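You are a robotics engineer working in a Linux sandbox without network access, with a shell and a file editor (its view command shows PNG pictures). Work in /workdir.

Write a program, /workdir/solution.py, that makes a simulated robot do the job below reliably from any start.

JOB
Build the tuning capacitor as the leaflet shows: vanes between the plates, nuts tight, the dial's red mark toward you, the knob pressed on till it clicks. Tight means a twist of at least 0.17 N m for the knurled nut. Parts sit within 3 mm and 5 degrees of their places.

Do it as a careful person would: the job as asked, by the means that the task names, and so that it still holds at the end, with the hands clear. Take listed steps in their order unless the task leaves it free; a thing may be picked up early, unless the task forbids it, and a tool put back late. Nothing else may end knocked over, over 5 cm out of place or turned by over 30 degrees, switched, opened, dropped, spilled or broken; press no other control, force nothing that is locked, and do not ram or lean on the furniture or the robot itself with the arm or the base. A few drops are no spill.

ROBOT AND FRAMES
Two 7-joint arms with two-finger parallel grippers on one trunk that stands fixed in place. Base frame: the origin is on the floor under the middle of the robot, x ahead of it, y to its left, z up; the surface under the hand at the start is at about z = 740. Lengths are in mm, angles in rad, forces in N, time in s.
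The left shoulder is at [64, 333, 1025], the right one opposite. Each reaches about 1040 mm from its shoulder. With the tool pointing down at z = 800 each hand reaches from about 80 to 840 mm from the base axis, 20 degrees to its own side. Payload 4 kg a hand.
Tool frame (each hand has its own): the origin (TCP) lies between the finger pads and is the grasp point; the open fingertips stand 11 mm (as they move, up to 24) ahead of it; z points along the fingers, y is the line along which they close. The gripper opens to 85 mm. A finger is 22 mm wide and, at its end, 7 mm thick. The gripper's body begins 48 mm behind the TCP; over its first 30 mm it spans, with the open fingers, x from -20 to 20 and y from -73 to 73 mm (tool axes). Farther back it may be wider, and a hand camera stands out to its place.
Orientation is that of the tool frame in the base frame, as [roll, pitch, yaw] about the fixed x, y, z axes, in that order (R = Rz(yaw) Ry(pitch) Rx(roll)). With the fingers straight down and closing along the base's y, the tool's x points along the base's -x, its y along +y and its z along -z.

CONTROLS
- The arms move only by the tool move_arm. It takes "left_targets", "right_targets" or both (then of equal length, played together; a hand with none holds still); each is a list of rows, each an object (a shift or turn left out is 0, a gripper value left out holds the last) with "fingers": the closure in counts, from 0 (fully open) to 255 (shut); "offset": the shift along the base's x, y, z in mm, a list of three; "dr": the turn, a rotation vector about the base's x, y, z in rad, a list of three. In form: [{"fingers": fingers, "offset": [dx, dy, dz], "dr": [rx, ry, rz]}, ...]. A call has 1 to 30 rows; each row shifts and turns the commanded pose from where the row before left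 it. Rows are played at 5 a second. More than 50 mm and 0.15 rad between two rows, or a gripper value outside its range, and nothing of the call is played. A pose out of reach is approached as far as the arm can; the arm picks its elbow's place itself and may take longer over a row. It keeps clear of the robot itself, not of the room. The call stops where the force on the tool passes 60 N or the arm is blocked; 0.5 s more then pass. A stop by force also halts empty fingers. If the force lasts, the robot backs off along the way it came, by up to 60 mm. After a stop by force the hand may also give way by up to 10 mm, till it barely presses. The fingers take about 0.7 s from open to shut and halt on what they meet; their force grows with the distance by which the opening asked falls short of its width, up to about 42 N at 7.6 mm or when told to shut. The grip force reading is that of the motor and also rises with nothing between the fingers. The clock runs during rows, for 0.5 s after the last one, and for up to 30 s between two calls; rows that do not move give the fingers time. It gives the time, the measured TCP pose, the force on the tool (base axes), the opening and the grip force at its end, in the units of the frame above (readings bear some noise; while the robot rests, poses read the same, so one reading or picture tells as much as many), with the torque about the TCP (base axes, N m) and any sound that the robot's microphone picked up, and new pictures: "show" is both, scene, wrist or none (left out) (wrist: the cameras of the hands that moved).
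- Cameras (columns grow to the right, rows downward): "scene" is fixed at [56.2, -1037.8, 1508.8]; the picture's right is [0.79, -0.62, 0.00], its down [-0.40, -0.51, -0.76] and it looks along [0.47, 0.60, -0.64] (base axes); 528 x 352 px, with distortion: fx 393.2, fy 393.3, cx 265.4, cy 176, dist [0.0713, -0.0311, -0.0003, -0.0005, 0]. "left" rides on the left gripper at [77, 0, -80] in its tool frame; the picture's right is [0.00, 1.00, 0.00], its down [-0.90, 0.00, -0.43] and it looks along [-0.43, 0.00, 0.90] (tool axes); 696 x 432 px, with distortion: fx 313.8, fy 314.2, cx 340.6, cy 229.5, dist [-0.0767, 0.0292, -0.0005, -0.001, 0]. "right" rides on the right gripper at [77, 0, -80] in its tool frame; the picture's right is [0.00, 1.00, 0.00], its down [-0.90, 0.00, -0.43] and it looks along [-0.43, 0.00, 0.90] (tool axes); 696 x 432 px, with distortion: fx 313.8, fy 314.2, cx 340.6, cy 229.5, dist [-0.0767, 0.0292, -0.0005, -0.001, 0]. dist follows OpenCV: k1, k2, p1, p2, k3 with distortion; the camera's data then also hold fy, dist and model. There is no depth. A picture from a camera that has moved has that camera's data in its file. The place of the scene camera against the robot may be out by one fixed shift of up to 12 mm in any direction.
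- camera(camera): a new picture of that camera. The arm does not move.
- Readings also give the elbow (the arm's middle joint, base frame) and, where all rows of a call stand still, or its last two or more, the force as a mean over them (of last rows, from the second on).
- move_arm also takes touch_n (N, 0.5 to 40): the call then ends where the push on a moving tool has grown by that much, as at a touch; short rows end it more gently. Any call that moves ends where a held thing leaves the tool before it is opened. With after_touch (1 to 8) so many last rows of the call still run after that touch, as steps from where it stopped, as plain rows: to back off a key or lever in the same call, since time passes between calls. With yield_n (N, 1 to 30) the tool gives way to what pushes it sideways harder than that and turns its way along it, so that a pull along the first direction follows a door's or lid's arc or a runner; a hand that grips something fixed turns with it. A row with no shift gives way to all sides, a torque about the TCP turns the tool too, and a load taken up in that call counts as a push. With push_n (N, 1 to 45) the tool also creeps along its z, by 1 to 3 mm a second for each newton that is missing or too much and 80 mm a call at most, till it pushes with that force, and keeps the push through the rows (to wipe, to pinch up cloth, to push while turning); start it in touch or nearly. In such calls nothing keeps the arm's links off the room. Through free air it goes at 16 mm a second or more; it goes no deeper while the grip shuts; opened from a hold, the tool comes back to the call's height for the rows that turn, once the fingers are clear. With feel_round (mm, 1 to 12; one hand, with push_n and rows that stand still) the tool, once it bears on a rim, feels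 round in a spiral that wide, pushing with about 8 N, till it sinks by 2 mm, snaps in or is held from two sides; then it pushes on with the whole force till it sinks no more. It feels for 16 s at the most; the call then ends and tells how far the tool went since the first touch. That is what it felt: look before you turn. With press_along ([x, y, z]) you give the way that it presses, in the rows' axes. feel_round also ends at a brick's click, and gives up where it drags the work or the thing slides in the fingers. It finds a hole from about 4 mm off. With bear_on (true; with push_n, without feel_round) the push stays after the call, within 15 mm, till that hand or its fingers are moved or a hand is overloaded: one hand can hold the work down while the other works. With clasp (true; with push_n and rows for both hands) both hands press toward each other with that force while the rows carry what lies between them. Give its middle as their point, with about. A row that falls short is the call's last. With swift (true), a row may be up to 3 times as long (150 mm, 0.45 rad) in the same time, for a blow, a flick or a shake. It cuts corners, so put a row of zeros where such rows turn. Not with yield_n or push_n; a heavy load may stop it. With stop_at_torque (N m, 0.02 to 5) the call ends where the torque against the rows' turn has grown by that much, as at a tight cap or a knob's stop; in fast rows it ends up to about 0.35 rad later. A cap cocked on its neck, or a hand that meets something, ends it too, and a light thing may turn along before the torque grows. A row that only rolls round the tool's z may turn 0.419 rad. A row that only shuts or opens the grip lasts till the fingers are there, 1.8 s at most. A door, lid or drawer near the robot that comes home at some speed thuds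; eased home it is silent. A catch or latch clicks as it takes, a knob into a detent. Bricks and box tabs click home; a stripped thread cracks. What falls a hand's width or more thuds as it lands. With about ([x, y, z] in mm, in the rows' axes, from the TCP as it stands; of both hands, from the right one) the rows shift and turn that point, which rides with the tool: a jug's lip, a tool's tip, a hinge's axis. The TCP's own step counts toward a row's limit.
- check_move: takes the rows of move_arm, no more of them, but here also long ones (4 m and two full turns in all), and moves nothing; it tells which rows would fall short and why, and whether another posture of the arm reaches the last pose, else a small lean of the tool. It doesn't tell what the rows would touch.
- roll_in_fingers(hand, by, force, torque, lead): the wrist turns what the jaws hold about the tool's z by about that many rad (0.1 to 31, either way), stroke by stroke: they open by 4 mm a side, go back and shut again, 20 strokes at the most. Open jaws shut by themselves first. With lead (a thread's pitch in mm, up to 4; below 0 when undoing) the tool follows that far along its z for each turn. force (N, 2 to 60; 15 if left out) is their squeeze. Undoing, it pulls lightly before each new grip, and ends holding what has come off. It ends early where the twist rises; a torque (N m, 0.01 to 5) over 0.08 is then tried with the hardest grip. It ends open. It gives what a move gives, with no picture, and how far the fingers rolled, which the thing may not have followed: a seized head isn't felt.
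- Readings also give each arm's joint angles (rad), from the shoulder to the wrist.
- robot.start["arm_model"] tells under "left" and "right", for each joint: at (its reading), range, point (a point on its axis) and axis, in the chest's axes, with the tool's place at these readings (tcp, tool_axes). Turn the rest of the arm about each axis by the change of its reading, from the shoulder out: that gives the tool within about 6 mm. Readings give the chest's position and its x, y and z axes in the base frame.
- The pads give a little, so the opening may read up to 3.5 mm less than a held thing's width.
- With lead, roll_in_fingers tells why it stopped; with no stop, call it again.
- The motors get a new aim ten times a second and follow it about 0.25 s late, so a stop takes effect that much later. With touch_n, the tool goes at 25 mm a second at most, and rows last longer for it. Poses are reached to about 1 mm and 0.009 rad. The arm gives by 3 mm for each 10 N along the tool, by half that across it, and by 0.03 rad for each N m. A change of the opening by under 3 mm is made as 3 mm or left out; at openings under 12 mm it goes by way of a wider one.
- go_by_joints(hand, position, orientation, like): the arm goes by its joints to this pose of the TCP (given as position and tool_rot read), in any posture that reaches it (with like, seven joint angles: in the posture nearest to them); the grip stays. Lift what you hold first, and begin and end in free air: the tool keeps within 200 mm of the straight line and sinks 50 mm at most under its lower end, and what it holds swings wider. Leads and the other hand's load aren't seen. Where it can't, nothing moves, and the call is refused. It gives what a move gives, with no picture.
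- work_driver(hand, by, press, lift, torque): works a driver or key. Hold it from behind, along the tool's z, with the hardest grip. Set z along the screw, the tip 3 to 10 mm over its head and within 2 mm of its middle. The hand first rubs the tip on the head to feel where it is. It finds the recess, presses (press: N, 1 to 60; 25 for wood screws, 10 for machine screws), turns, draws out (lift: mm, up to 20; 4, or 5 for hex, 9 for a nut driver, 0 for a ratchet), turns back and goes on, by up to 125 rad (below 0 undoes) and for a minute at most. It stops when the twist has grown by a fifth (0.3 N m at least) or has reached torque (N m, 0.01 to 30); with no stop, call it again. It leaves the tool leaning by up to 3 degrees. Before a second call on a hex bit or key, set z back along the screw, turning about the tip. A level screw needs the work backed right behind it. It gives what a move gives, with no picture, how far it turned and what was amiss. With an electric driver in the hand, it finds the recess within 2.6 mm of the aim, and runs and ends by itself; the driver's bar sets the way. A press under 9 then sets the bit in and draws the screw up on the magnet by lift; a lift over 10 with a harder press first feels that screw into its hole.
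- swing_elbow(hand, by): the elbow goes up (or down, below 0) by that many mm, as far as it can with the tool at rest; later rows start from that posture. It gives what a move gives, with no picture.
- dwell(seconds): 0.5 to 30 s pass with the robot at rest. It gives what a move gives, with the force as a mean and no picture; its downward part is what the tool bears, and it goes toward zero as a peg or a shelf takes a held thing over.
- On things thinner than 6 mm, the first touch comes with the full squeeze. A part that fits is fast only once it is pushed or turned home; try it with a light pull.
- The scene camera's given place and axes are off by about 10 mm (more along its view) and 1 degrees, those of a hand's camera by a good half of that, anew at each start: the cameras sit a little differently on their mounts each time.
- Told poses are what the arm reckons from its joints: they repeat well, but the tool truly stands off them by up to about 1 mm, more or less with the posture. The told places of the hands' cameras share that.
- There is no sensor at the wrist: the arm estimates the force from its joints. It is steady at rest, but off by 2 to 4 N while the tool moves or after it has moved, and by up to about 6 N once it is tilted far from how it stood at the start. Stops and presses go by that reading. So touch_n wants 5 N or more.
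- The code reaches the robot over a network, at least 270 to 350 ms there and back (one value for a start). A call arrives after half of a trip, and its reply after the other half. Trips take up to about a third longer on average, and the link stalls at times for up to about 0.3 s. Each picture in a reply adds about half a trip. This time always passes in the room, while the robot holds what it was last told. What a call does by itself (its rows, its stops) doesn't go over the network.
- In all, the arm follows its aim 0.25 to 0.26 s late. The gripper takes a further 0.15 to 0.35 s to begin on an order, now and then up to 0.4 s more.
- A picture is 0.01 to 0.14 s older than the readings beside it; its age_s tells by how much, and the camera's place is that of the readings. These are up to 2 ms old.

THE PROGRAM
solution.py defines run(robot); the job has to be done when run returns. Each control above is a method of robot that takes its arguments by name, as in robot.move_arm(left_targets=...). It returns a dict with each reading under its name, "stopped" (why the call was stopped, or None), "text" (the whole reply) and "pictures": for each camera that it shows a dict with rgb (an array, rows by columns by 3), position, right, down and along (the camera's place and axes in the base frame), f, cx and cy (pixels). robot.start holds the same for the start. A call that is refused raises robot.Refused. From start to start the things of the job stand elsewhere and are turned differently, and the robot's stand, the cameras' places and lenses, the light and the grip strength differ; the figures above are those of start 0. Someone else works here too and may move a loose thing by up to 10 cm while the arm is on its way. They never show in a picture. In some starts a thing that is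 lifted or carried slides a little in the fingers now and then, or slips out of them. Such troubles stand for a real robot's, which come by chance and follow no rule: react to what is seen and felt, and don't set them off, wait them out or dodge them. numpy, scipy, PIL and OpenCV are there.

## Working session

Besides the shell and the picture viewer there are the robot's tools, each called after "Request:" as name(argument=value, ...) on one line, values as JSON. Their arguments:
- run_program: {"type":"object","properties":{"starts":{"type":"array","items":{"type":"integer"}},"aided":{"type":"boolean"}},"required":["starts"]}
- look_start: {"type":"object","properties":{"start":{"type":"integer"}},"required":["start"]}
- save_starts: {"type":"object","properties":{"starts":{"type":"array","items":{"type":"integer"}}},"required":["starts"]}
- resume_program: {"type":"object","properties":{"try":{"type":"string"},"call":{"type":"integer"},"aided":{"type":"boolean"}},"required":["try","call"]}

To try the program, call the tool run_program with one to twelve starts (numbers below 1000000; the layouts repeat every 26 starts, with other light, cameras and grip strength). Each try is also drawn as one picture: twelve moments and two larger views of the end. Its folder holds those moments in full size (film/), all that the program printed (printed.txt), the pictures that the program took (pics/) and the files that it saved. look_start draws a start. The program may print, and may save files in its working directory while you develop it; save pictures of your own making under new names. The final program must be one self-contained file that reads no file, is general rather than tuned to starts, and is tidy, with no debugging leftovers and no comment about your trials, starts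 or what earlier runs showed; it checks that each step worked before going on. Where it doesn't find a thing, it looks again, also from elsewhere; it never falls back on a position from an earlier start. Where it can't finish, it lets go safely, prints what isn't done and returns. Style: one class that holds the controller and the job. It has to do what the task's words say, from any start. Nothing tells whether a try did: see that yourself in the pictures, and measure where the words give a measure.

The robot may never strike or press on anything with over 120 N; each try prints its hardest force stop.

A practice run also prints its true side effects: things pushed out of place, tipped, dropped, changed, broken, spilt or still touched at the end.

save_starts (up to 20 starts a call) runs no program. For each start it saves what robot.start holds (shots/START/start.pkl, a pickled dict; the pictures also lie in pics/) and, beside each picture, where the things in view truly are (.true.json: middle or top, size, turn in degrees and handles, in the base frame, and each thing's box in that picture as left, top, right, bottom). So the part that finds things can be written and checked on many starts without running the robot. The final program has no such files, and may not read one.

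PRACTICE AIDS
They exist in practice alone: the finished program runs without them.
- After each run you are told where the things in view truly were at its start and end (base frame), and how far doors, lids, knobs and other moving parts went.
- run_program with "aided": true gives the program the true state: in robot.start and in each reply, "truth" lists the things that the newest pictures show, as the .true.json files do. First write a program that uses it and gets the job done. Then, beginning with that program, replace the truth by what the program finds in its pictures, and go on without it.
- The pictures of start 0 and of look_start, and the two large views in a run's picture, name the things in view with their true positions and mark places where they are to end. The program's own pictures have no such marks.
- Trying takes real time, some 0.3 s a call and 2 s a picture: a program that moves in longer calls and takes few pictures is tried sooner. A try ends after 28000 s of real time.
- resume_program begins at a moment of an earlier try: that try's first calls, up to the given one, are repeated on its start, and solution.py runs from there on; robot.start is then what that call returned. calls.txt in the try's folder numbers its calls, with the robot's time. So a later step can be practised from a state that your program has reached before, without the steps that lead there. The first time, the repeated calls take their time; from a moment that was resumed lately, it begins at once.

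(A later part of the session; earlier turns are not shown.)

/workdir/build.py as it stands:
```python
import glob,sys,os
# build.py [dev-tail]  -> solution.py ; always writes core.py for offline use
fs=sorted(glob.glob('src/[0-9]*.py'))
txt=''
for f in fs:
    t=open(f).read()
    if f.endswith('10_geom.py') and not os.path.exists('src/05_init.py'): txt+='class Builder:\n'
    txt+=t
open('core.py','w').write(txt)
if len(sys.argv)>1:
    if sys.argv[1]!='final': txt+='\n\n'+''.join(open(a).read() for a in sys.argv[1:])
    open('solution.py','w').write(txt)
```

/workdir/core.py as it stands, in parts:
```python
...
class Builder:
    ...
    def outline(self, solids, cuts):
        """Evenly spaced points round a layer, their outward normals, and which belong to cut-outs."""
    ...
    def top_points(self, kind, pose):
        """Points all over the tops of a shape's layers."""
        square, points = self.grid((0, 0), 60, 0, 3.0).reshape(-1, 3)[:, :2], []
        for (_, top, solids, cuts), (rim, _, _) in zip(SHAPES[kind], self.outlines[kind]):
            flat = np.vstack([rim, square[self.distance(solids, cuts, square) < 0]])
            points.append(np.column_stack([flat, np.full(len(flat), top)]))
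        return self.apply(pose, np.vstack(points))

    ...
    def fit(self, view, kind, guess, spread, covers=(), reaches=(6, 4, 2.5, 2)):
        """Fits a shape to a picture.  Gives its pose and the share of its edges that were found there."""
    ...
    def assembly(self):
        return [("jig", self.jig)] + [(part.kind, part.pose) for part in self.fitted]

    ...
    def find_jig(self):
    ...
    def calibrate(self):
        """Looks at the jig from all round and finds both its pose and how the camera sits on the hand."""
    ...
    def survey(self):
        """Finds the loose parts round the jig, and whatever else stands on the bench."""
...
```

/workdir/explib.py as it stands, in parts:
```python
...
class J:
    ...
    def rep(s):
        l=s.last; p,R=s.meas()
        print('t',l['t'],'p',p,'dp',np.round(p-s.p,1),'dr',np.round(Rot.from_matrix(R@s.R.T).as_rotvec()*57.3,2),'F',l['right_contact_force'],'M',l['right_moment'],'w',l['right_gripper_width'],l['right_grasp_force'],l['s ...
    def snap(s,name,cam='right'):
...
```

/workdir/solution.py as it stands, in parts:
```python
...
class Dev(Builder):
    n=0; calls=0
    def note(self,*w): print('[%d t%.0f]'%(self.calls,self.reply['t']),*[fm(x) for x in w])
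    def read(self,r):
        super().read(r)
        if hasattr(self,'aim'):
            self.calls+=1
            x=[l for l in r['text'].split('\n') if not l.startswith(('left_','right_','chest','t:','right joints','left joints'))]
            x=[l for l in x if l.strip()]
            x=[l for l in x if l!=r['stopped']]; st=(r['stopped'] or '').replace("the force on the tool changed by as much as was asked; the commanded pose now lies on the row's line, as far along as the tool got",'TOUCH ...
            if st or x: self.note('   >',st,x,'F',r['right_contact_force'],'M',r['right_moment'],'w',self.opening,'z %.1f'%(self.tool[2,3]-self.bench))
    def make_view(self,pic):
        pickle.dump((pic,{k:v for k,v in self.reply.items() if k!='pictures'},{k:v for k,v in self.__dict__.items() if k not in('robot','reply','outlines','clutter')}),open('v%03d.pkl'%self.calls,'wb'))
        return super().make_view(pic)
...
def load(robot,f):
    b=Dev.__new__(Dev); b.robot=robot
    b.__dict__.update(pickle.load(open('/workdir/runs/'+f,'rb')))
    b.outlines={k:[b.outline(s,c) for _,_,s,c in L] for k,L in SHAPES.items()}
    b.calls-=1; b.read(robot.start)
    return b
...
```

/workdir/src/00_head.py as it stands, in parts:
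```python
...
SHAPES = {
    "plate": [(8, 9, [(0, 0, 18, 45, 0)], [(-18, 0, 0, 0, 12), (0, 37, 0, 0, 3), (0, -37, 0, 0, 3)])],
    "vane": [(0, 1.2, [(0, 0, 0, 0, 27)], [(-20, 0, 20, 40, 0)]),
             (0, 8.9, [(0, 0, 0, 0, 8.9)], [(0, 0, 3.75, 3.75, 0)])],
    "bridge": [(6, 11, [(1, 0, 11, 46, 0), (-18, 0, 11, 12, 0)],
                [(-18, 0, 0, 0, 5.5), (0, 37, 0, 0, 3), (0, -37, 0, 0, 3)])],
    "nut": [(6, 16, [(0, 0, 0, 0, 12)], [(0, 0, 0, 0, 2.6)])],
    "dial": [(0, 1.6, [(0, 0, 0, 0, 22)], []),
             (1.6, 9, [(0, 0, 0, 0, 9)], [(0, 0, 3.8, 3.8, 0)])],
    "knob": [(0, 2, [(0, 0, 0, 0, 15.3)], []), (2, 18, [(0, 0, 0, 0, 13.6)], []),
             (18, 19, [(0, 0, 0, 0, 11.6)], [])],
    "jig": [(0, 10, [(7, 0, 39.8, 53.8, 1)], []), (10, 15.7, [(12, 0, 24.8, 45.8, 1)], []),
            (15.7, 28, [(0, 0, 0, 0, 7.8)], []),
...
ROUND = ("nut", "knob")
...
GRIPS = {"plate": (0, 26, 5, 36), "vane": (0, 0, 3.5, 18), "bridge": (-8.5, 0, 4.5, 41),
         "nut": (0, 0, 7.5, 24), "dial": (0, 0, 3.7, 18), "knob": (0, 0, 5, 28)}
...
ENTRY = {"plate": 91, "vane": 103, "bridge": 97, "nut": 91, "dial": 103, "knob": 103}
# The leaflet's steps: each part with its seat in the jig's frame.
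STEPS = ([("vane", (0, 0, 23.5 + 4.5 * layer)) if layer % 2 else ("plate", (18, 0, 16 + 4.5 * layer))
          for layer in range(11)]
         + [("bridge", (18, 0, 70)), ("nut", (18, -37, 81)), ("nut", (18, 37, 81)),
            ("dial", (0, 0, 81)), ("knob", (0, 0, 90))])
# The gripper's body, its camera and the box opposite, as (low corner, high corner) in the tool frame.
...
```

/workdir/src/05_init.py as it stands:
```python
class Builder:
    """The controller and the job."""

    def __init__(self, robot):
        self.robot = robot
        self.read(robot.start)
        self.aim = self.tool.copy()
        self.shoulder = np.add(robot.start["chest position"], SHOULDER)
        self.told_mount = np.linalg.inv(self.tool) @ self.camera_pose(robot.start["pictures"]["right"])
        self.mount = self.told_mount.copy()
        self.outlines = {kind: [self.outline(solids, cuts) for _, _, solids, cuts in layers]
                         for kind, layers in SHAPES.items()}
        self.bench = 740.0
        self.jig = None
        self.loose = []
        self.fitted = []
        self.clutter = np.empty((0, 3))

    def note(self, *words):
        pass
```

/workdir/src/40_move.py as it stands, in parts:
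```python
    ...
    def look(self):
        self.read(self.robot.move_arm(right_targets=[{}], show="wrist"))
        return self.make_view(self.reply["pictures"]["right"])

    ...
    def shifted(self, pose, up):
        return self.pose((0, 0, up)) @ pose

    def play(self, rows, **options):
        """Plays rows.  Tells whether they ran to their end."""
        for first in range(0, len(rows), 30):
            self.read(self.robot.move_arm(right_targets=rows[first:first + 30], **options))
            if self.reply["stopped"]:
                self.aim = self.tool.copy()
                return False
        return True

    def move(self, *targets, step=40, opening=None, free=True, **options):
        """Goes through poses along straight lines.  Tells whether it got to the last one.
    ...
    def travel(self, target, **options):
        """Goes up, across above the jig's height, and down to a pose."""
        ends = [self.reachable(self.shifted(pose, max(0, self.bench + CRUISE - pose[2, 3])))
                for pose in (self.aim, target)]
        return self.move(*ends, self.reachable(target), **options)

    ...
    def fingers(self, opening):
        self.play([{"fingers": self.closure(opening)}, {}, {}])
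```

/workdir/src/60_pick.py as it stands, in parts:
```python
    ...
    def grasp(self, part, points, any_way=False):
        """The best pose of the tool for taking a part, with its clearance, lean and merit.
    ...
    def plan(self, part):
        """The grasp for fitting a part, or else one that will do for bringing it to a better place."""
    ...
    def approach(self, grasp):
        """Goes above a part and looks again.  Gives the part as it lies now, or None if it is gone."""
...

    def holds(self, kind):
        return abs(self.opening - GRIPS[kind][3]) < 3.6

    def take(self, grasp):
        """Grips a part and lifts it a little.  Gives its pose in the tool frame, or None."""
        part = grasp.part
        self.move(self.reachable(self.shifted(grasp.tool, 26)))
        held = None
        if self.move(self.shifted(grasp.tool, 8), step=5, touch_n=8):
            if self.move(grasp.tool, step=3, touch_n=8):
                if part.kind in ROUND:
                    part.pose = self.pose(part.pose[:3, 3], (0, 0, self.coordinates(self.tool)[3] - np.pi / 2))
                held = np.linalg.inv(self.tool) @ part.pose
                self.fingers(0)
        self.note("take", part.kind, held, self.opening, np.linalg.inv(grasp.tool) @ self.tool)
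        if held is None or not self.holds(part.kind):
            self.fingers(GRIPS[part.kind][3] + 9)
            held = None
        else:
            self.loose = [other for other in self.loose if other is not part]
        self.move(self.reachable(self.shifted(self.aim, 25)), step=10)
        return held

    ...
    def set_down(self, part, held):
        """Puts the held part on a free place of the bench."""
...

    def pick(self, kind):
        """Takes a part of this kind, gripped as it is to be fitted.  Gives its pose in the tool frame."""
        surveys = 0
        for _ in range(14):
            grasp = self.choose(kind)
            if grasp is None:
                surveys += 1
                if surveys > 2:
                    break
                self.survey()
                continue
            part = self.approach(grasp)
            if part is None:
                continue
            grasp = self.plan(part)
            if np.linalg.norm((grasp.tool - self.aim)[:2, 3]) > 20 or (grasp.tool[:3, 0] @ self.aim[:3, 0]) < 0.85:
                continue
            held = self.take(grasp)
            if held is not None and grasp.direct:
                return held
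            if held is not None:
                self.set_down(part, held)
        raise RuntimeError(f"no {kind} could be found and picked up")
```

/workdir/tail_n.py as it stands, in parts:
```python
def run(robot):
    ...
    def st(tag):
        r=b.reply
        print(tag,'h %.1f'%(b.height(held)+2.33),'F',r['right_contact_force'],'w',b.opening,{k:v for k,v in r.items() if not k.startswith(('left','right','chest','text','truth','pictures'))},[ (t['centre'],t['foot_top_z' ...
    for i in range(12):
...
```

View /workdir/tmp/a.png

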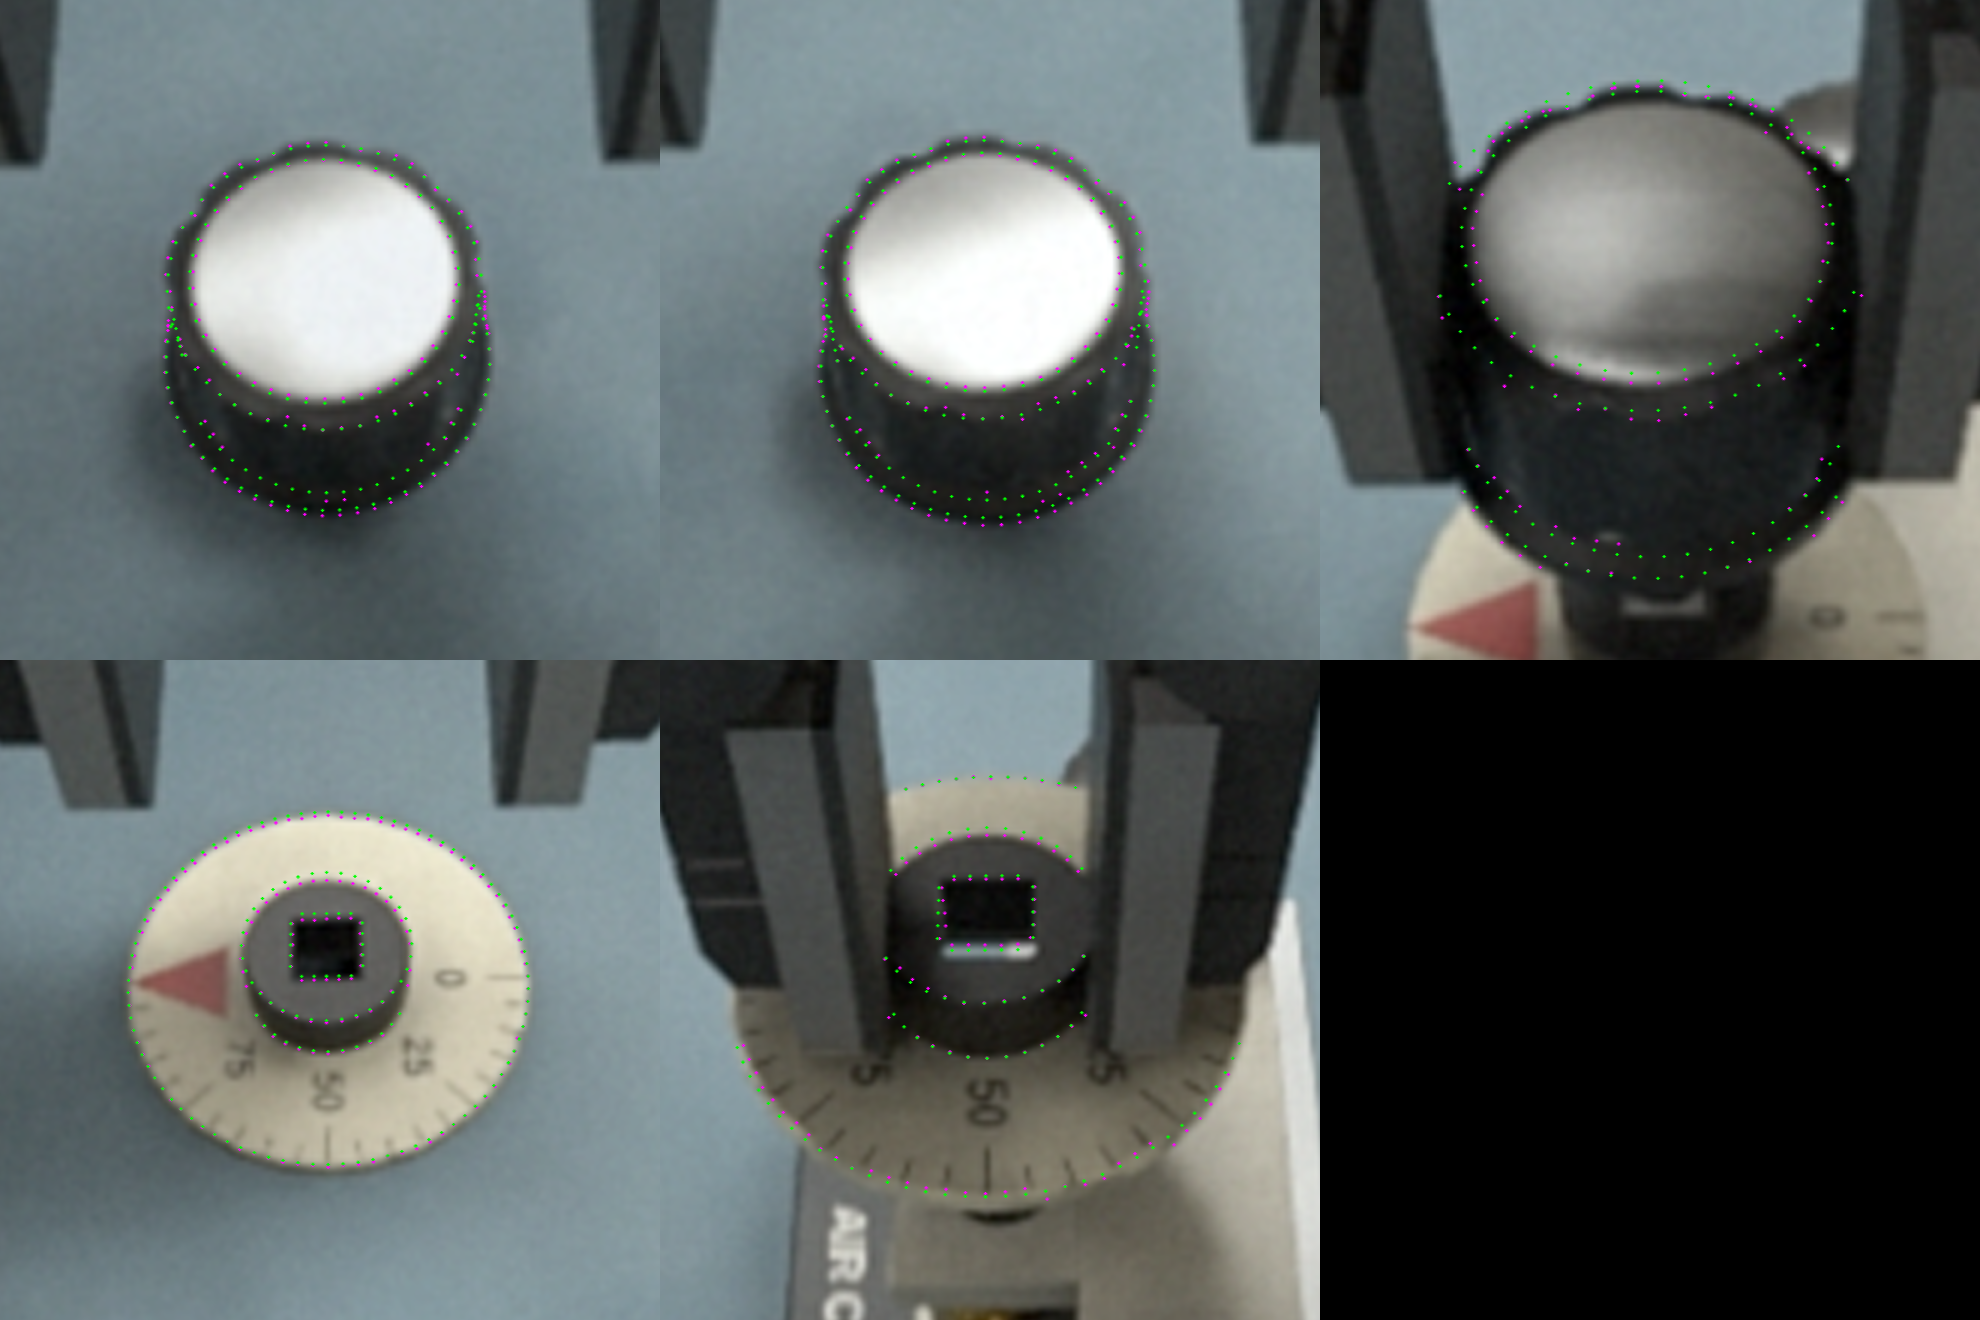

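```bash
cd /workdir && python3 - <<'EOF'
s=open('src/00_head.py').read()
s=s.replace('''    "dial": [(0, 1.6, [(0, 0, 0, 0, 22)], []),
             (1.6, 9, [(0, 0, 0, 0, 9)], [(0, 0, 3.8, 3.8, 0)])],
    "knob": [(0, 2, [(0, 0, 0, 0, 15.3)], []), (2, 18, [(0, 0, 0, 0, 13.6)], []),
             (18, 19, [(0, 0, 0, 0, 11.6)], [])],
''','''    "dial": [(0, 1.6, [(0, 0, 0, 0, 21.9)], []),
             (1.6, 8.6, [(0, 0, 0, 0, 8.85)], [(0, 0, 3.65, 3.65, 0)])],
    "knob": [(0, 2, [(0, 0, 0, 0, 15.5)], []), (2, 17.7, [(0, 0, 0, 0, 13.7)], []),
             (17.7, 18.5, [(0, 0, 0, 0, 11.4)], [])],
''').replace('("knob", (0, 0, 90))','("knob", (0, 0, 90.5))')
open('src/00_head.py','w').write(s)
s=open('src/05_init.py').read()
s=s.replace("        self.jig = None\n","        self.jig = None\n        self.carried = None\n")
open('src/05_init.py','w').write(s)
s=open('src/40_move.py').read()
s=s.replace('''        """Plays rows.  Tells whether they ran to their end."""
        for first in range(0, len(rows), 30):
            self.read(self.robot.move_arm(right_targets=rows[first:first + 30], **options))
            if self.reply["stopped"]:
                self.aim = self.tool.copy()
                return False
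        return True
''','''        """Plays rows.  Tells whether they ran to their end; raises LookupError if the carried part is gone."""
        for first in range(0, len(rows), 30):
            self.read(self.robot.move_arm(right_targets=rows[first:first + 30], **options))
            if self.reply["stopped"]:
                self.aim = self.tool.copy()
                break
        if self.carried and not self.holds(self.carried):
            kind, self.carried = self.carried, None
            raise LookupError(f"the {kind} slipped out of the fingers")
        return not self.reply["stopped"]
''')
s+='''
    def holds(self, kind):
        return abs(self.opening - GRIPS[kind][3]) < 3.6

    def let_go(self, kind, height):
        """Opens the fingers a little and draws them straight up to this height over the bench."""
        self.carried = None
        self.fingers(GRIPS[kind][3] + 7)
        self.move(self.shifted(self.aim, self.bench + height - self.aim[2, 3]), step=15)
'''
open('src/40_move.py','w').write(s)
s=open('src/60_pick.py').read()
s=s.replace('''    def holds(self, kind):
        return abs(self.opening - GRIPS[kind][3]) < 3.6

''','')
s=s.replace('''        else:
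            self.loose = [other for other in self.loose if other is not part]
''','''        else:
            self.carried = part.kind
            self.loose = [other for other in self.loose if other is not part]
''')
s=s.replace('''        self.fingers(GRIPS[part.kind][3] + 9)
        self.move(self.shifted(self.aim, 30), step=10)
        self.loose.append(part)
''','''        self.let_go(part.kind, 60)
        self.loose.append(part)
''')
s=s.replace('''    def pick(self, kind):
''','''    def make_room(self):
        """Moves aside any part that the finished stack would keep the fingers from."""
        stack = np.vstack([self.top_points(kind, self.jig @ self.pose(seat)) for kind, seat in STEPS[:11]])
        for _ in range(4):
            hemmed = [part for part in self.loose if part.kind not in ("plate", "vane")
                      and self.grasp(part, stack).room < 3]
            if not hemmed:
                return
            part = self.approach(self.plan(hemmed[0]))
            held = part and self.take(self.plan(part))
            if held is not None:
                self.set_down(part, held)

    def pick(self, kind):
''')
open('src/60_pick.py','w').write(s)
EOF
cat > src/70_fit.py <<'EOF'
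    # ------------------------------------------------------------------ fitting the parts

    def in_hand(self, view, kind, held):
        """The held part's pose in the tool frame as a picture shows it, or None.

        One picture tells little about a small part's distance, so its height in the fingers
        is taken to be unchanged unless it has plainly slid.
        """
        wide, covers = kind in ("plate", "bridge"), self.assembly()[:1]
        turn = 0 if kind in ROUND else 0.02 if wide else 0.06
        pose, quality = self.fit(view, kind, view.tool @ held, (1, 1, 1 if wide else 0.15, 0.04, 0.03, turn), covers)
        best, most = np.linalg.inv(view.tool) @ pose, quality
        self.note("in hand", kind, most, np.linalg.inv(held) @ best)
        if quality > 0.6 and np.linalg.norm((best - held)[:3, 3]) < 1.5:
            return best
        for across, along in ((0, 0), (2.5, 0), (-2.5, 0), (5, 0), (-5, 0), (0, 3), (0, -3)):
            pose, quality = self.fit(view, kind, view.tool @ self.pose((across, 0, along)) @ held,
                                     (1, 3, 3, 0.1, 0.04, turn), covers, reaches=(7, 5, 3, 2))
            if quality > most:
                best, most = np.linalg.inv(view.tool) @ pose, quality
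        self.note("  slid", kind, most, np.linalg.inv(held) @ best)
        return best if most > 0.45 else None

    def jig_behind(self, view, kind, held):
        """The jig's pose as this picture shows it, past the held part and the stack."""
        covers = self.assembly()[1:] + [(kind, view.tool @ held)]
        pose, quality = self.fit(view, "jig", self.jig, (0.3, 0.3, 0, 0, 0, 0.002), covers, reaches=(2.5, 2))
        self.note("jig", quality, np.linalg.inv(self.jig) @ pose)
        return pose if quality > 0.4 else self.jig

    def height(self, held):
        return (self.tool @ held)[2, 3] - self.bench

    def align(self, kind, held, seat):
        """Brings the held part just above its post or shaft.  Gives its pose in the tool frame, or None."""
        def over(jig, gap):
            return jig @ self.pose((*seat[:2], ENTRY[kind] + gap)) @ np.linalg.inv(held)

        if not self.move(over(self.jig, 8), step=20):
            return None
        view = self.look()
        held = self.in_hand(view, kind, held)
        if held is None:
            return None
        jig = self.jig_behind(view, kind, held)
        self.move(over(jig, 5), step=5)
        self.move(over(jig, 1.5), step=3)
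        self.note("aligned", np.linalg.inv(over(jig, 1.5)) @ self.tool)
        return held

    def circle(self, radius):
        """Bears down lightly and goes round in a small spiral, so that a caught hole finds its post."""
        turns = np.arange(1, 25)
        radii = radius * np.minimum(np.minimum(turns / 12 + 0.2, 1), (24 - turns) / 2)
        offsets = np.column_stack([radii * np.cos(0.85 * turns), radii * np.sin(0.85 * turns), -0.7 - turns / 24])
        self.move(*(self.pose(offset) @ self.aim for offset in offsets), free=False)

    def lower(self, held, height, step, touch, radii=(0.9, 1.2, 1.6, 2.2)):
        """Lowers the held part to this height, easing it past what it catches on.  Tells whether it got there."""
        for radius in (*radii, None):
            self.move(self.shifted(self.aim, self.bench + height - (self.aim @ held)[2, 3]),
                      step=step, touch_n=touch, free=False)
            self.note("lowered", np.linalg.inv(self.jig) @ self.tool @ held)
            if self.height(held) < height + 2 or radius is None:
                break
            self.move(self.shifted(self.aim, (self.tool - self.aim)[2, 3]), free=False)
            self.circle(radius)
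        return self.height(held) < height + 2

    def thread(self, kind, held, seat):
        """Sets the held part on its post or shaft.  Gives its pose in the tool frame, or None."""
        self.travel(self.jig @ self.pose((*seat[:2], ENTRY[kind] + 15)) @ np.linalg.inv(held))
        for _ in range(4):
            held = self.align(kind, held, seat)
            if held is None:
                return None
            self.lower(held, THREADED[kind], 1.5, 6)
            seen = self.in_hand(self.look(), kind, held)
            if seen is not None and np.linalg.norm((seen - held)[:3, 3]) > 3:
                held = seen
            if self.height(held) < THREADED[kind] + 2.5:
                self.move(self.pose((*(self.tool - self.aim)[:2, 3], 0)) @ self.aim, free=False)
                return held
            self.move(self.shifted(self.aim, ENTRY[kind] + 6 - self.height(held)), step=5, free=False)
        return None

    def slide_down(self, kind, held, seat):
        """Lowers a threaded part to its seat, or as far as the shaft lets the palm go."""
        return self.lower(held, max(seat[2] + 1, 19 if kind == "plate" else 31.5), 4, 12, (0.6, 0.9))

    def roll(self, angle, torque):
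        """Turns the nut between the fingers.  Tells whether the twist rose to the torque."""
        self.carried = None
        self.read(self.robot.roll_in_fingers(hand="right", by=angle, force=15, torque=torque, lead=0.8))
        self.aim = self.tool.copy()
        return "rose to" in (self.reply["stopped"] or "")

    def screw_down(self, kind, held, seat):
        """Runs a nut down its thread and tightens it."""
        if not any(self.roll(16, 0.21) for _ in range(5)):
            return False
        self.roll(1.5, 0.3)
        return True

    def press_home(self, kind, held, seat):
        """Presses the knob on, harder each time, until it clicks."""
        for force in (26, 34, 42):
            self.play([{}] * 12, push_n=force)
            self.aim = self.tool.copy()
            self.note("pressed", force, self.height(held), self.reply["right_contact_force"])
            if self.reply.get("heard"):
                return True
        return False

    def seated(self, kind, seat):
        """Whether a picture shows the part at its seat."""
        view, place = self.look(), self.jig @ self.pose(seat)
        pose, quality = self.fit(view, kind, place, (0.5, 0.5, 2, 0.03, 0.03, 0 if kind in ROUND else 0.05),
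                                 self.assembly(), reaches=(3, 2, 2))
        self.note("seated", kind, quality, np.linalg.inv(place) @ pose)
        return quality > 0.45 and np.linalg.norm((pose - place)[:3, 3]) < 3

EOF
cat > src/80_job.py <<'EOF'
    # ------------------------------------------------------------------ the job

    def fit_part(self, kind, seat):
        """Does one of the leaflet's steps."""
        finish = {"nut": self.screw_down, "knob": self.press_home}.get(kind, self.slide_down)
        for _ in range(5):
            try:
                held = self.thread(kind, self.pick(kind), seat)
                if held is None:
                    raise RuntimeError(f"the {kind} would not go on")
                done = finish(kind, held, seat)
                self.let_go(kind, 145)
            except LookupError as trouble:
                self.note("LOST", trouble)
                self.look()
                self.survey()
                continue
            if done and self.seated(kind, seat):
                self.fitted.append(SimpleNamespace(kind=kind, pose=self.jig @ self.pose(seat)))
                return
            raise RuntimeError(f"the {kind} is not home")
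        raise RuntimeError(f"the {kind} could not be fitted")

    def build(self):
        self.robot.move_arm(left_targets=[{"offset": [0, 36, 0]}] * 5)
        if not (self.find_jig() and self.calibrate()):
            raise RuntimeError("the jig was not found")
        self.survey()
        self.make_room()
        for kind, seat in STEPS:
            self.fit_part(kind, seat)
EOF
python3 - <<'EOF'
s=open('/workdir/src/00_head.py').read()
s=s.replace('''# The leaflet's steps''','''# The same height once the part is safely on.
THREADED = {"plate": 82.5, "vane": 82.5, "bridge": 82.5, "nut": 84, "dial": 82.5, "knob": 92}
# The leaflet's steps''')
open('/workdir/src/00_head.py','w').write(s)
EOF
cat > dev.py <<'EOF'
import pickle, time, traceback
np.set_printoptions(suppress=True, linewidth=220, precision=2)
def pv(T): return np.r_[T[:3,3].round(2),np.degrees(Rotation.from_matrix(T[:3,:3]).as_rotvec()).round(2)]
def fm(w):
    if isinstance(w,np.ndarray): return '['+' '.join('%.2f'%x for x in (pv(w) if w.shape==(4,4) else w.ravel()))+']'
    if isinstance(w,(list,tuple)): return '('+' '.join(fm(x) for x in w)+')'
    if isinstance(w,float): return '%.2f'%w
    return str(w)
class Counter:
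    def __init__(s,robot,n=0): s.r=robot; s.n=n
    def __getattr__(s,k):
        f=getattr(s.r,k)
        if k in('start','Refused'): return f
        def g(**kw):
            s.n+=1; return f(**kw)
        return g
class Dev(Builder):
    @property
    def calls(self): return self.robot.n
    def note(self,*w):
        open('log.txt','a').write(' '.join(['[%d t%.0f]'%(self.calls,self.reply['t'])]+[fm(x) for x in w])+'\n')
    def read(self,r):
        super().read(r)
        if hasattr(self,'aim'):
            x=[l for l in r['text'].split('\n') if not l.startswith(('left_','right_','chest','t:','right joints','left joints','stopped:'))]
            x=[l for l in x if l.strip()]
            x=[l for l in x if l!=r['stopped']]; st=(r['stopped'] or '').replace("the force on the tool changed by as much as was asked; the commanded pose now lies on the row's line, as far along as the tool got",'TOUCH').replace(' (right hand)','')
            if st or x: self.note('   >',st,x,'F',r['right_contact_force'],'w',self.opening,'at',self.tool[:3,3]-(0,0,self.bench))
    def state(self): return {k:v for k,v in self.__dict__.items() if k not in('robot','reply','outlines')}
    def make_view(self,pic):
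        pickle.dump((pic,{k:v for k,v in self.reply.items() if k!='pictures'},{k:v for k,v in self.state().items() if k!='clutter'}),open('v%03d.pkl'%self.calls,'wb'))
        return super().make_view(pic)
    def save(self): pickle.dump(self.state(),open('state%d.pkl'%self.calls,'wb'))
    def fit_part(self,kind,seat):
        self.save(); self.note('== step',len(self.fitted),kind)
        super().fit_part(kind,seat)
def load(robot,f):
    import re
    b=Dev.__new__(Dev); b.robot=Counter(robot,int(re.findall(r'\d+',f)[-1]))
    b.__dict__.update(pickle.load(open('/workdir/runs/'+f,'rb')))
    b.outlines={k:[b.outline(s,c) for _,_,s,c in L] for k,L in SHAPES.items()}
    b.read(robot.start)
    return b
def guard(b,f):
    try: f(); print('DONE',b.calls)
    except Exception as e:
        b.note('FAILED',traceback.format_exc()); print('FAILED step',len(b.fitted),'call',b.calls,repr(e)); b.save()
EOF
cat > tail_a.py <<'EOF'
def run(robot):
    b=Dev(Counter(robot))
    guard(b,b.build)
EOF
python3 build.py dev.py tail_a.py && python3 -c "import solution"
```

```text
(no output)
```

Request:
run_program(starts=[2,3,7,21])

```text
start 2: the program ran to its end; ended at 1043 s after 349 calls; force stops 0; side effects: none; picture: runs/018_start2/film.png
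truly, at the start (base frame, mm): stator plate middle [403.0, -384.0, 745.0], turned 89.0 degrees; rotor vane middle [401.0, -482.0, 745.0], turned -63.0 degrees; stator plate middle [460.0, -265.0, 745.0], turned -115.0 degrees; rotor vane middle [468.0, -606.0, 745.0], turned -84.0 degrees; stator plate middle [536.0, -328.0, 745.0], turned -83.0 degrees; rotor vane middle [539.0, -581.0, 745.0], turned -67.0 degrees; stator plate middle [537.0, -200.0, 745.0], turned -90.0 degrees; rotor vane middle [508.0, -684.0, 745.0], turned -114.0 degrees; stator plate middle [629.0, -351.0, 745.0], turned -75.0 degrees; rotor vane middle [611.0, -579.0, 745.0], turned -80.0 degrees; stator plate middle [739.0, -249.0, 745.0], turned -68.0 degrees; ceramic bridge middle [625.0, -484.0, 746.0], turned -76.0 degrees; tuning dial middle [575.0, -701.0, 745.0], turned -3.0 degrees; knurled nut middle [390.0, -741.0, 748.0], turned 24.0 degrees; knurled nut middle [409.0, -620.0, 748.0], turned 117.0 degrees; tuning knob middle [548.0, -759.0, 749.0], turned 80.0 degrees
truly, at the end (base frame, mm): stator plate middle [543.0, -470.0, 769.0], turned -90.0 degrees; rotor vane middle [534.0, -470.0, 781.0], turned -90.0 degrees; stator plate middle [544.0, -469.0, 787.0], turned -90.0 degrees; rotor vane middle [534.0, -469.0, 799.0], turned -90.0 degrees; stator plate middle [543.0, -470.0, 760.0], turned -89.0 degrees; rotor vane middle [534.0, -470.0, 772.0], turned -90.0 degrees; stator plate middle [543.0, -470.0, 796.0], turned -90.0 degrees; rotor vane middle [534.0, -470.0, 808.0], turned -90.0 degrees; stator plate middle [543.0, -469.0, 778.0], turned -89.0 degrees; rotor vane middle [534.0, -470.0, 790.0], turned -90.0 degrees; stator plate middle [544.0, -470.0,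 805.0], turned -90.0 degrees; ceramic bridge middle [535.0, -470.0, 815.0], turned -90.0 degrees; tuning dial middle [525.0, -470.0, 825.0], turned -90.0 degrees; knurled nut middle [543.0, -433.0, 829.0], turned -17.0 degrees; knurled nut middle [543.0, -507.0, 829.0], turned -2.0 degrees; tuning knob middle [525.0, -470.0, 840.0], turned 80.0 degrees
DONE 349

start 3: the program ran to its end; ended at 567 s after 291 calls; force stops 0; side effects: none; picture: runs/018_start3/film.png
truly, at the start (base frame, mm): stator plate middle [532.0, -321.0, 745.0], turned -89.0 degrees; rotor vane middle [434.0, -567.0, 745.0], turned -69.0 degrees; stator plate middle [393.0, -261.0, 745.0], turned -106.0 degrees; rotor vane middle [522.0, -634.0, 745.0], turned -86.0 degrees; stator plate middle [598.0, -328.0, 745.0], turned -93.0 degrees; rotor vane middle [689.0, -446.0, 745.0], turned -51.0 degrees; stator plate middle [521.0, -201.0, 745.0], turned -86.0 degrees; rotor vane middle [592.0, -676.0, 745.0], turned -90.0 degrees; stator plate middle [687.0, -338.0, 745.0], turned -72.0 degrees; rotor vane middle [646.0, -592.0, 745.0], turned -102.0 degrees; stator plate middle [691.0, -222.0, 745.0], turned -87.0 degrees; ceramic bridge middle [440.0, -390.0, 746.0], turned 104.0 degrees; tuning dial middle [724.0, -684.0, 745.0], turned -8.0 degrees; knurled nut middle [449.0, -633.0, 748.0], turned 63.0 degrees; knurled nut middle [480.0, -776.0, 748.0], turned 67.0 degrees; tuning knob middle [560.0, -777.0, 749.0], turned 65.0 degrees
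truly, at the end (base frame, mm): stator plate middle [593.0, -470.0, 769.0], turned -90.0 degrees; rotor vane middle [584.0, -470.0, 799.0], turned -90.0 degrees; stator plate middle [593.0, -470.0, 796.0], turned -90.0 degrees; rotor vane middle [584.0, -470.0, 790.0], turned -90.0 degrees; stator plate middle [593.0, -470.0, 760.0], turned -90.0 degrees; rotor vane middle [584.0, -470.0, 772.0], turned -90.0 degrees; stator plate middle [593.0, -469.0, 805.0], turned -90.0 degrees; rotor vane middle [584.0, -470.0, 808.0], turned -90.0 degrees; stator plate middle [593.0, -469.0, 778.0], turned -90.0 degrees; rotor vane middle [584.0, -470.0, 781.0], turned -90.0 degrees; stator plate middle [593.0, -469.0, 787.0], turned -90.0 degrees; ceramic bridge middle [385.0, -381.0, 745.0], turned 76.0 degrees; tuning dial middle [724.0, -684.0, 745.0], turned -8.0 degrees; knurled nut middle [449.0, -633.0, 748.0], turned 63.0 degrees; knurled nut middle [480.0, -776.0, 748.0], turned 67.0 degrees; tuning knob middle [560.0, -777.0, 749.0], turned 65.0 degrees
FAILED step 11 call 291 RuntimeError('no bridge could be found and picked up')

start 7: the program ran to its end; ended at 730 s after 295 calls; force stops 0; side effects: none; picture: runs/018_start7/film.png
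truly, at the start (base frame, mm): stator plate middle [477.0, -418.0, 745.0], turned -107.0 degrees; rotor vane middle [448.0, -585.0, 745.0], turned -81.0 degrees; stator plate middle [522.0, -196.0, 745.0], turned -82.0 degrees; rotor vane middle [523.0, -646.0, 745.0], turned -96.0 degrees; stator plate middle [565.0, -326.0, 745.0], turned -107.0 degrees; rotor vane middle [589.0, -599.0, 745.0], turned -90.0 degrees; stator plate middle [592.0, -206.0, 745.0], turned -91.0 degrees; rotor vane middle [579.0, -707.0, 745.0], turned -88.0 degrees; stator plate middle [658.0, -329.0, 745.0], turned 5.0 degrees; rotor vane middle [701.0, -580.0, 745.0], turned -94.0 degrees; stator plate middle [661.0, -228.0, 745.0], turned -72.0 degrees; ceramic bridge middle [707.0, -485.0, 746.0], turned -85.0 degrees; tuning dial middle [695.0, -665.0, 745.0], turned 24.0 degrees; knurled nut middle [388.0, -659.0, 748.0], turned 112.0 degrees; knurled nut middle [503.0, -735.0, 748.0], turned 67.0 degrees; tuning knob middle [672.0, -729.0, 749.0], turned 85.0 degrees
truly, at the end (base frame, mm): stator plate middle [593.0, -470.0, 760.0], turned -90.0 degrees; rotor vane middle [584.0, -470.0, 790.0], turned -91.0 degrees; stator plate middle [593.0, -470.0, 805.0], turned -90.0 degrees; rotor vane middle [584.0, -470.0, 799.0], turned -90.0 degrees; stator plate middle [593.0, -470.0, 769.0], turned -90.0 degrees; rotor vane middle [584.0, -470.0, 772.0], turned -90.0 degrees; stator plate middle [593.0, -470.0, 796.0], turned -90.0 degrees; rotor vane middle [584.0, -470.0, 808.0], turned -90.0 degrees; stator plate middle [593.0, -470.0, 778.0], turned -90.0 degrees; rotor vane middle [584.0, -470.0, 781.0], turned -91.0 degrees; stator plate middle [594.0, -470.0, 787.0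], turned -90.0 degrees; ceramic bridge middle [585.0, -470.0, 815.0], turned -90.0 degrees; tuning dial middle [695.0, -665.0, 745.0], turned 24.0 degrees; knurled nut middle [593.0, -507.0, 829.0], turned 39.0 degrees; knurled nut middle [503.0, -735.0, 748.0], turned 67.0 degrees; tuning knob middle [672.0, -729.0, 749.0], turned 85.0 degrees
FAILED step 12 call 295 RuntimeError('the nut is not home')

start 21: the program ran to its end; ended at 776 s after 289 calls; force stops 0; side effects: none; picture: runs/018_start21/film.png
truly, at the start (base frame, mm): stator plate middle [493.0, -362.0, 745.0], turned -75.0 degrees; rotor vane middle [506.0, -584.0, 745.0], turned -90.0 degrees; stator plate middle [484.0, -243.0, 745.0], turned -77.0 degrees; rotor vane middle [539.0, -689.0, 745.0], turned -88.0 degrees; stator plate middle [587.0, -350.0, 745.0], turned -92.0 degrees; rotor vane middle [594.0, -603.0, 745.0], turned -11.0 degrees; stator plate middle [552.0, -192.0, 745.0], turned -94.0 degrees; rotor vane middle [592.0, -670.0, 745.0], turned -93.0 degrees; stator plate middle [685.0, -407.0, 745.0], turned -97.0 degrees; rotor vane middle [676.0, -523.0, 745.0], turned -63.0 degrees; stator plate middle [759.0, -220.0, 745.0], turned 76.0 degrees; ceramic bridge middle [492.0, -486.0, 746.0], turned 108.0 degrees; tuning dial middle [685.0, -677.0, 745.0], turned -10.0 degrees; knurled nut middle [464.0, -643.0, 748.0], turned 72.0 degrees; knurled nut middle [517.0, -785.0, 748.0], turned 98.0 degrees; tuning knob middle [667.0, -739.0, 749.0], turned -178.0 degrees
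truly, at the end (base frame, mm): stator plate middle [593.0, -470.0, 778.0], turned -90.0 degrees; rotor vane middle [583.0, -470.0, 781.0], turned -90.0 degrees; stator plate middle [593.0, -470.0, 787.0], turned -90.0 degrees; rotor vane middle [583.0, -470.0, 808.0], turned -90.0 degrees; stator plate middle [593.0, -470.0, 760.0], turned -90.0 degrees; rotor vane middle [584.0, -470.0, 790.0], turned -90.0 degrees; stator plate middle [593.0, -470.0, 796.0], turned -90.0 degrees; rotor vane middle [584.0, -470.0, 799.0], turned -90.0 degrees; stator plate middle [593.0, -470.0, 769.0], turned -90.0 degrees; rotor vane middle [583.0, -470.0, 772.0], turned -90.0 degrees; stator plate middle [593.0, -470.0, 805.0], turned -90.0 degrees; ceramic bridge middle [584.0, -470.0, 815.0], turned -90.0 degrees; tuning dial middle [685.0, -677.0, 745.0], turned -10.0 degrees; knurled nut middle [593.0, -507.0, 829.0], turned -48.0 degrees; knurled nut middle [517.0, -785.0, 748.0], turned 98.0 degrees; tuning knob middle [667.0, -739.0, 749.0], turned -178.0 degrees
FAILED step 12 call 289 RuntimeError('the nut is not home')
```

```bash
cd /workdir; ls runs | tail -5
```

```text
017_start0
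018_start2
018_start21
018_start3
018_start7
```

```bash
cd /workdir && cat > lg.py <<'EOF'
import sys,re
def nums(s): return [float(x) for x in s.split()]
for d in sys.argv[1:]:
    print('=====',d); step=''
    for l in open(f'runs/{d}/log.txt'):
        l=l.rstrip(); br=[nums(x) for x in re.findall(r'\[([-\d\. ]+)\]',l)]
        show=True
        if '== step' in l: step=l.split('step')[1]; continue
        m=re.match(r'\[\d+ t\d+\] (.*)',l); t=m.group(1) if m else l
        if t.startswith('approach'): show='None' in t or (len(br)>1 and sum(abs(a-b) for a,b in zip(br[0][:2],br[1][:2]))>4) or float(t.split()[-3])<3
        elif t.startswith('take'): show='None' in t
        elif t.startswith('in hand'): q=float(t.split()[3]); show=q<0.65 or max(map(abs,br[0][:3]))>1.4
        elif t.startswith('jig'): show=float(t.split()[1])<0.6 or max(map(abs,br[0][:2]))>1.2
        elif t.startswith('aligned'): show=max(map(abs,br[0][:2]))>0.9
        elif t.startswith('lowered'): show=prev.lstrip().startswith(('>','lowered'))
        elif t.startswith('seated'): show=float(t.split()[2])<0.65 or abs(br[0][2])>2.2
        elif t.startswith('calibrated'): l=l[:110]+' .. '+l[-5:]
        elif 'fingers rolled' in t: l=re.sub(r'the twist at the wrist rose to the torque asked for','TWIST',l).split(' F ')[0]
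        elif t.startswith(('File','^','raise','try:','self.','super')) or l.startswith(' '): show=False
        prev=t
        if show: print(step,l[:200])
EOF
python3 lg.py 018_start2 018_start3 018_start7 018_start21
```

```text
===== 018_start2
 [18 t35] calibrated 8 [-0.22 -0.29 -0.61 0.00 3.72 0.79 -4.01 0.00 0.00 -0.00] [525.41 -469.87 739.39 0.00 0.0 ..  0.24
 [26 t60] survey 4 () 16
 0 plate [51 t108] in hand plate 0.96 [0.35 0.06 -1.41 2.41 0.03 0.53]
 6 plate [165 t311] in hand plate 0.84 [0.37 0.87 -1.77 1.54 0.22 0.54]
 6 plate [165 t311]   slid plate 0.86 [0.40 0.96 -1.97 1.75 0.10 0.56]
 12 nut [281 t564]    >  (fingers rolled: 14.835 strokes: 6)
 12 nut [282 t635]    >  (fingers rolled: 15.708 strokes: 6)
 12 nut [283 t696]    >  (fingers rolled: 12.566 strokes: 5)
 12 nut [284 t717]    > TWIST (fingers rolled: 0.367 strokes: 2)
 12 nut [285 t727]    >  (fingers rolled: 1.501 strokes: 2)
 13 nut [304 t818]    >  (fingers rolled: 14.835 strokes: 6)
 13 nut [305 t889]    >  (fingers rolled: 15.708 strokes: 6)
 13 nut [306 t952]    > TWIST (fingers rolled: 8.465 strokes: 6)
 13 nut [307 t961]    >  (fingers rolled: 1.501 strokes: 2)
 15 knob [340 t1027] in hand knob 0.63 [0.39 -0.33 -0.03 0.10 -0.56 0.00]
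 15 knob [344 t1033] in hand knob 0.60 [-0.06 0.09 -0.05 0.16 0.12 -0.00]
 15 knob [344 t1033]   slid knob 0.63 [-0.14 -1.07 0.86 -1.05 0.20 -0.00]
 15 knob [346 t1037]    >  (heard: snap) F (-7.00 1.40 25.70) w 27.40 at [525.60 -471.20 111.11]
 15 knob [346 t1037] pressed 26 83.12 (-7.00 1.40 25.70)
===== 018_start3
 [18 t36] calibrated 8 [-0.30 -0.26 -0.45 0.01 0.28 -3.07 7.30 0.00 0.01 -0.00] [574.47 -469.28 739.55 0.00 0.0 ..  0.24
 [26 t62] survey 4 () 16
 8 plate [186 t342]    > stopped in row 5: the held thing left the tool; the commanded pose is now the measured one () F (0.80 0.30 -1.60) w 0.00 at [531.60 -224.90 153.35]
 8 plate [186 t342] LOST the plate slipped out of the fingers
 8 plate [195 t363] survey 4 () 8
 10 plate [243 t449] in hand plate 0.82 [0.15 0.72 -1.95 3.71 0.71 0.23]
 10 plate [243 t449]   slid plate 0.84 [0.14 0.79 -2.14 3.96 0.73 0.21]
 11 bridge [260 t481]    > stopped in row 6: the held thing left the tool; the commanded pose is now the measured one (heard: thud) F (0.40 0.00 0.10) w 0.00 at [452.90 -397.40 152.25]
 11 bridge [260 t481] LOST the bridge slipped out of the fingers
 11 bridge [269 t505] survey 4 () 5
 11 bridge [271 t512] approach bridge [396.06 -384.21 739.47 0.00 0.00 -13.67] None None 50.00 0.00 4
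 11 bridge [279 t531] survey 4 () 5
 11 bridge [281 t539] approach bridge [396.04 -384.32 739.47 0.00 0.00 -13.74] None None 50.00 0.00 4
 11 bridge [289 t559] survey 4 () 5
 11 bridge [291 t566] approach bridge [395.92 -384.15 739.47 0.00 0.00 -13.64] None None 50.00 0.00 4
 11 bridge [291 t566] FAILED Traceback (most recent call last):
 11 bridge RuntimeError: no bridge could be found and picked up
 11 bridge 
===== 018_start7
 [18 t35] calibrated 8 [0.21 -0.27 -0.65 0.00 -2.81 -2.91 -5.91 -0.00 0.01 0.00] [574.69 -469.05 739.35 0.00 0. ..  0.21
 [26 t60] survey 4 () 16
 6 plate [142 t276] approach plate [660.42 -226.77 738.57 0.00 0.00 18.69] None None 17.80 0.00 10
 6 plate [152 t297]   slid plate 0.75 [-0.98 -1.29 1.51 -0.68 2.83 0.19]
 10 plate [226 t422]    > stopped in row 8: the held thing left the tool; the commanded pose is now the measured one (heard: thud) F (-1.10 1.60 -0.50) w 0.00 at [562.70 -334.60 151.95]
 10 plate [226 t422] LOST the plate slipped out of the fingers
 10 plate [235 t442] survey 4 () 6
 12 nut [289 t591]    >  (fingers rolled: 14.661 strokes: 6)
 12 nut [290 t664]    >  (fingers rolled: 15.708 strokes: 6)
 12 nut [291 t722]    > it turns too hard, or the strokes slip, at about 0.05 N m (fingers rolled: 8.762 strokes: 5)
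 12 nut [292 t725]    > the jaws are shut, and hold nothing (fingers rolled: 0.0 strokes: 0)
 12 nut [293 t727]    > the jaws are shut, and hold nothing (fingers rolled: 0.0 strokes: 0)
 12 nut [295 t730] FAILED Traceback (most recent call last):
 12 nut RuntimeError: the nut is not home
 12 nut 
===== 018_start21
 [18 t36] calibrated 8 [-0.40 -0.54 -0.34 0.01 5.45 1.04 4.68 -0.00 -0.00 -0.01] [574.31 -470.60 739.66 0.00 0. ..  0.28
 [26 t61] survey 4 () 16
 7 vane [182 t355] in hand vane 0.41 [-0.28 -1.66 -0.10 0.53 2.56 -2.61]
 7 vane [182 t355]   slid vane 0.87 [0.16 0.93 -4.12 2.06 0.25 -0.93]
 10 plate [241 t461] aligned [0.20 -0.93 0.08 -0.09 0.23 0.22]
 12 nut [283 t596]    >  (fingers rolled: 14.661 strokes: 6)
 12 nut [284 t667]    >  (fingers rolled: 15.708 strokes: 6)
 12 nut [285 t732]    >  (fingers rolled: 10.612 strokes: 6)
 12 nut [286 t770]    > the grip shut on nothing (fingers rolled: 2.618 strokes: 3)
 12 nut [287 t773]    > the jaws are shut, and hold nothing (fingers rolled: 0.0 strokes: 0)
 12 nut [289 t776] FAILED Traceback (most recent call last):
 12 nut RuntimeError: the nut is not home
 12 nut 
```

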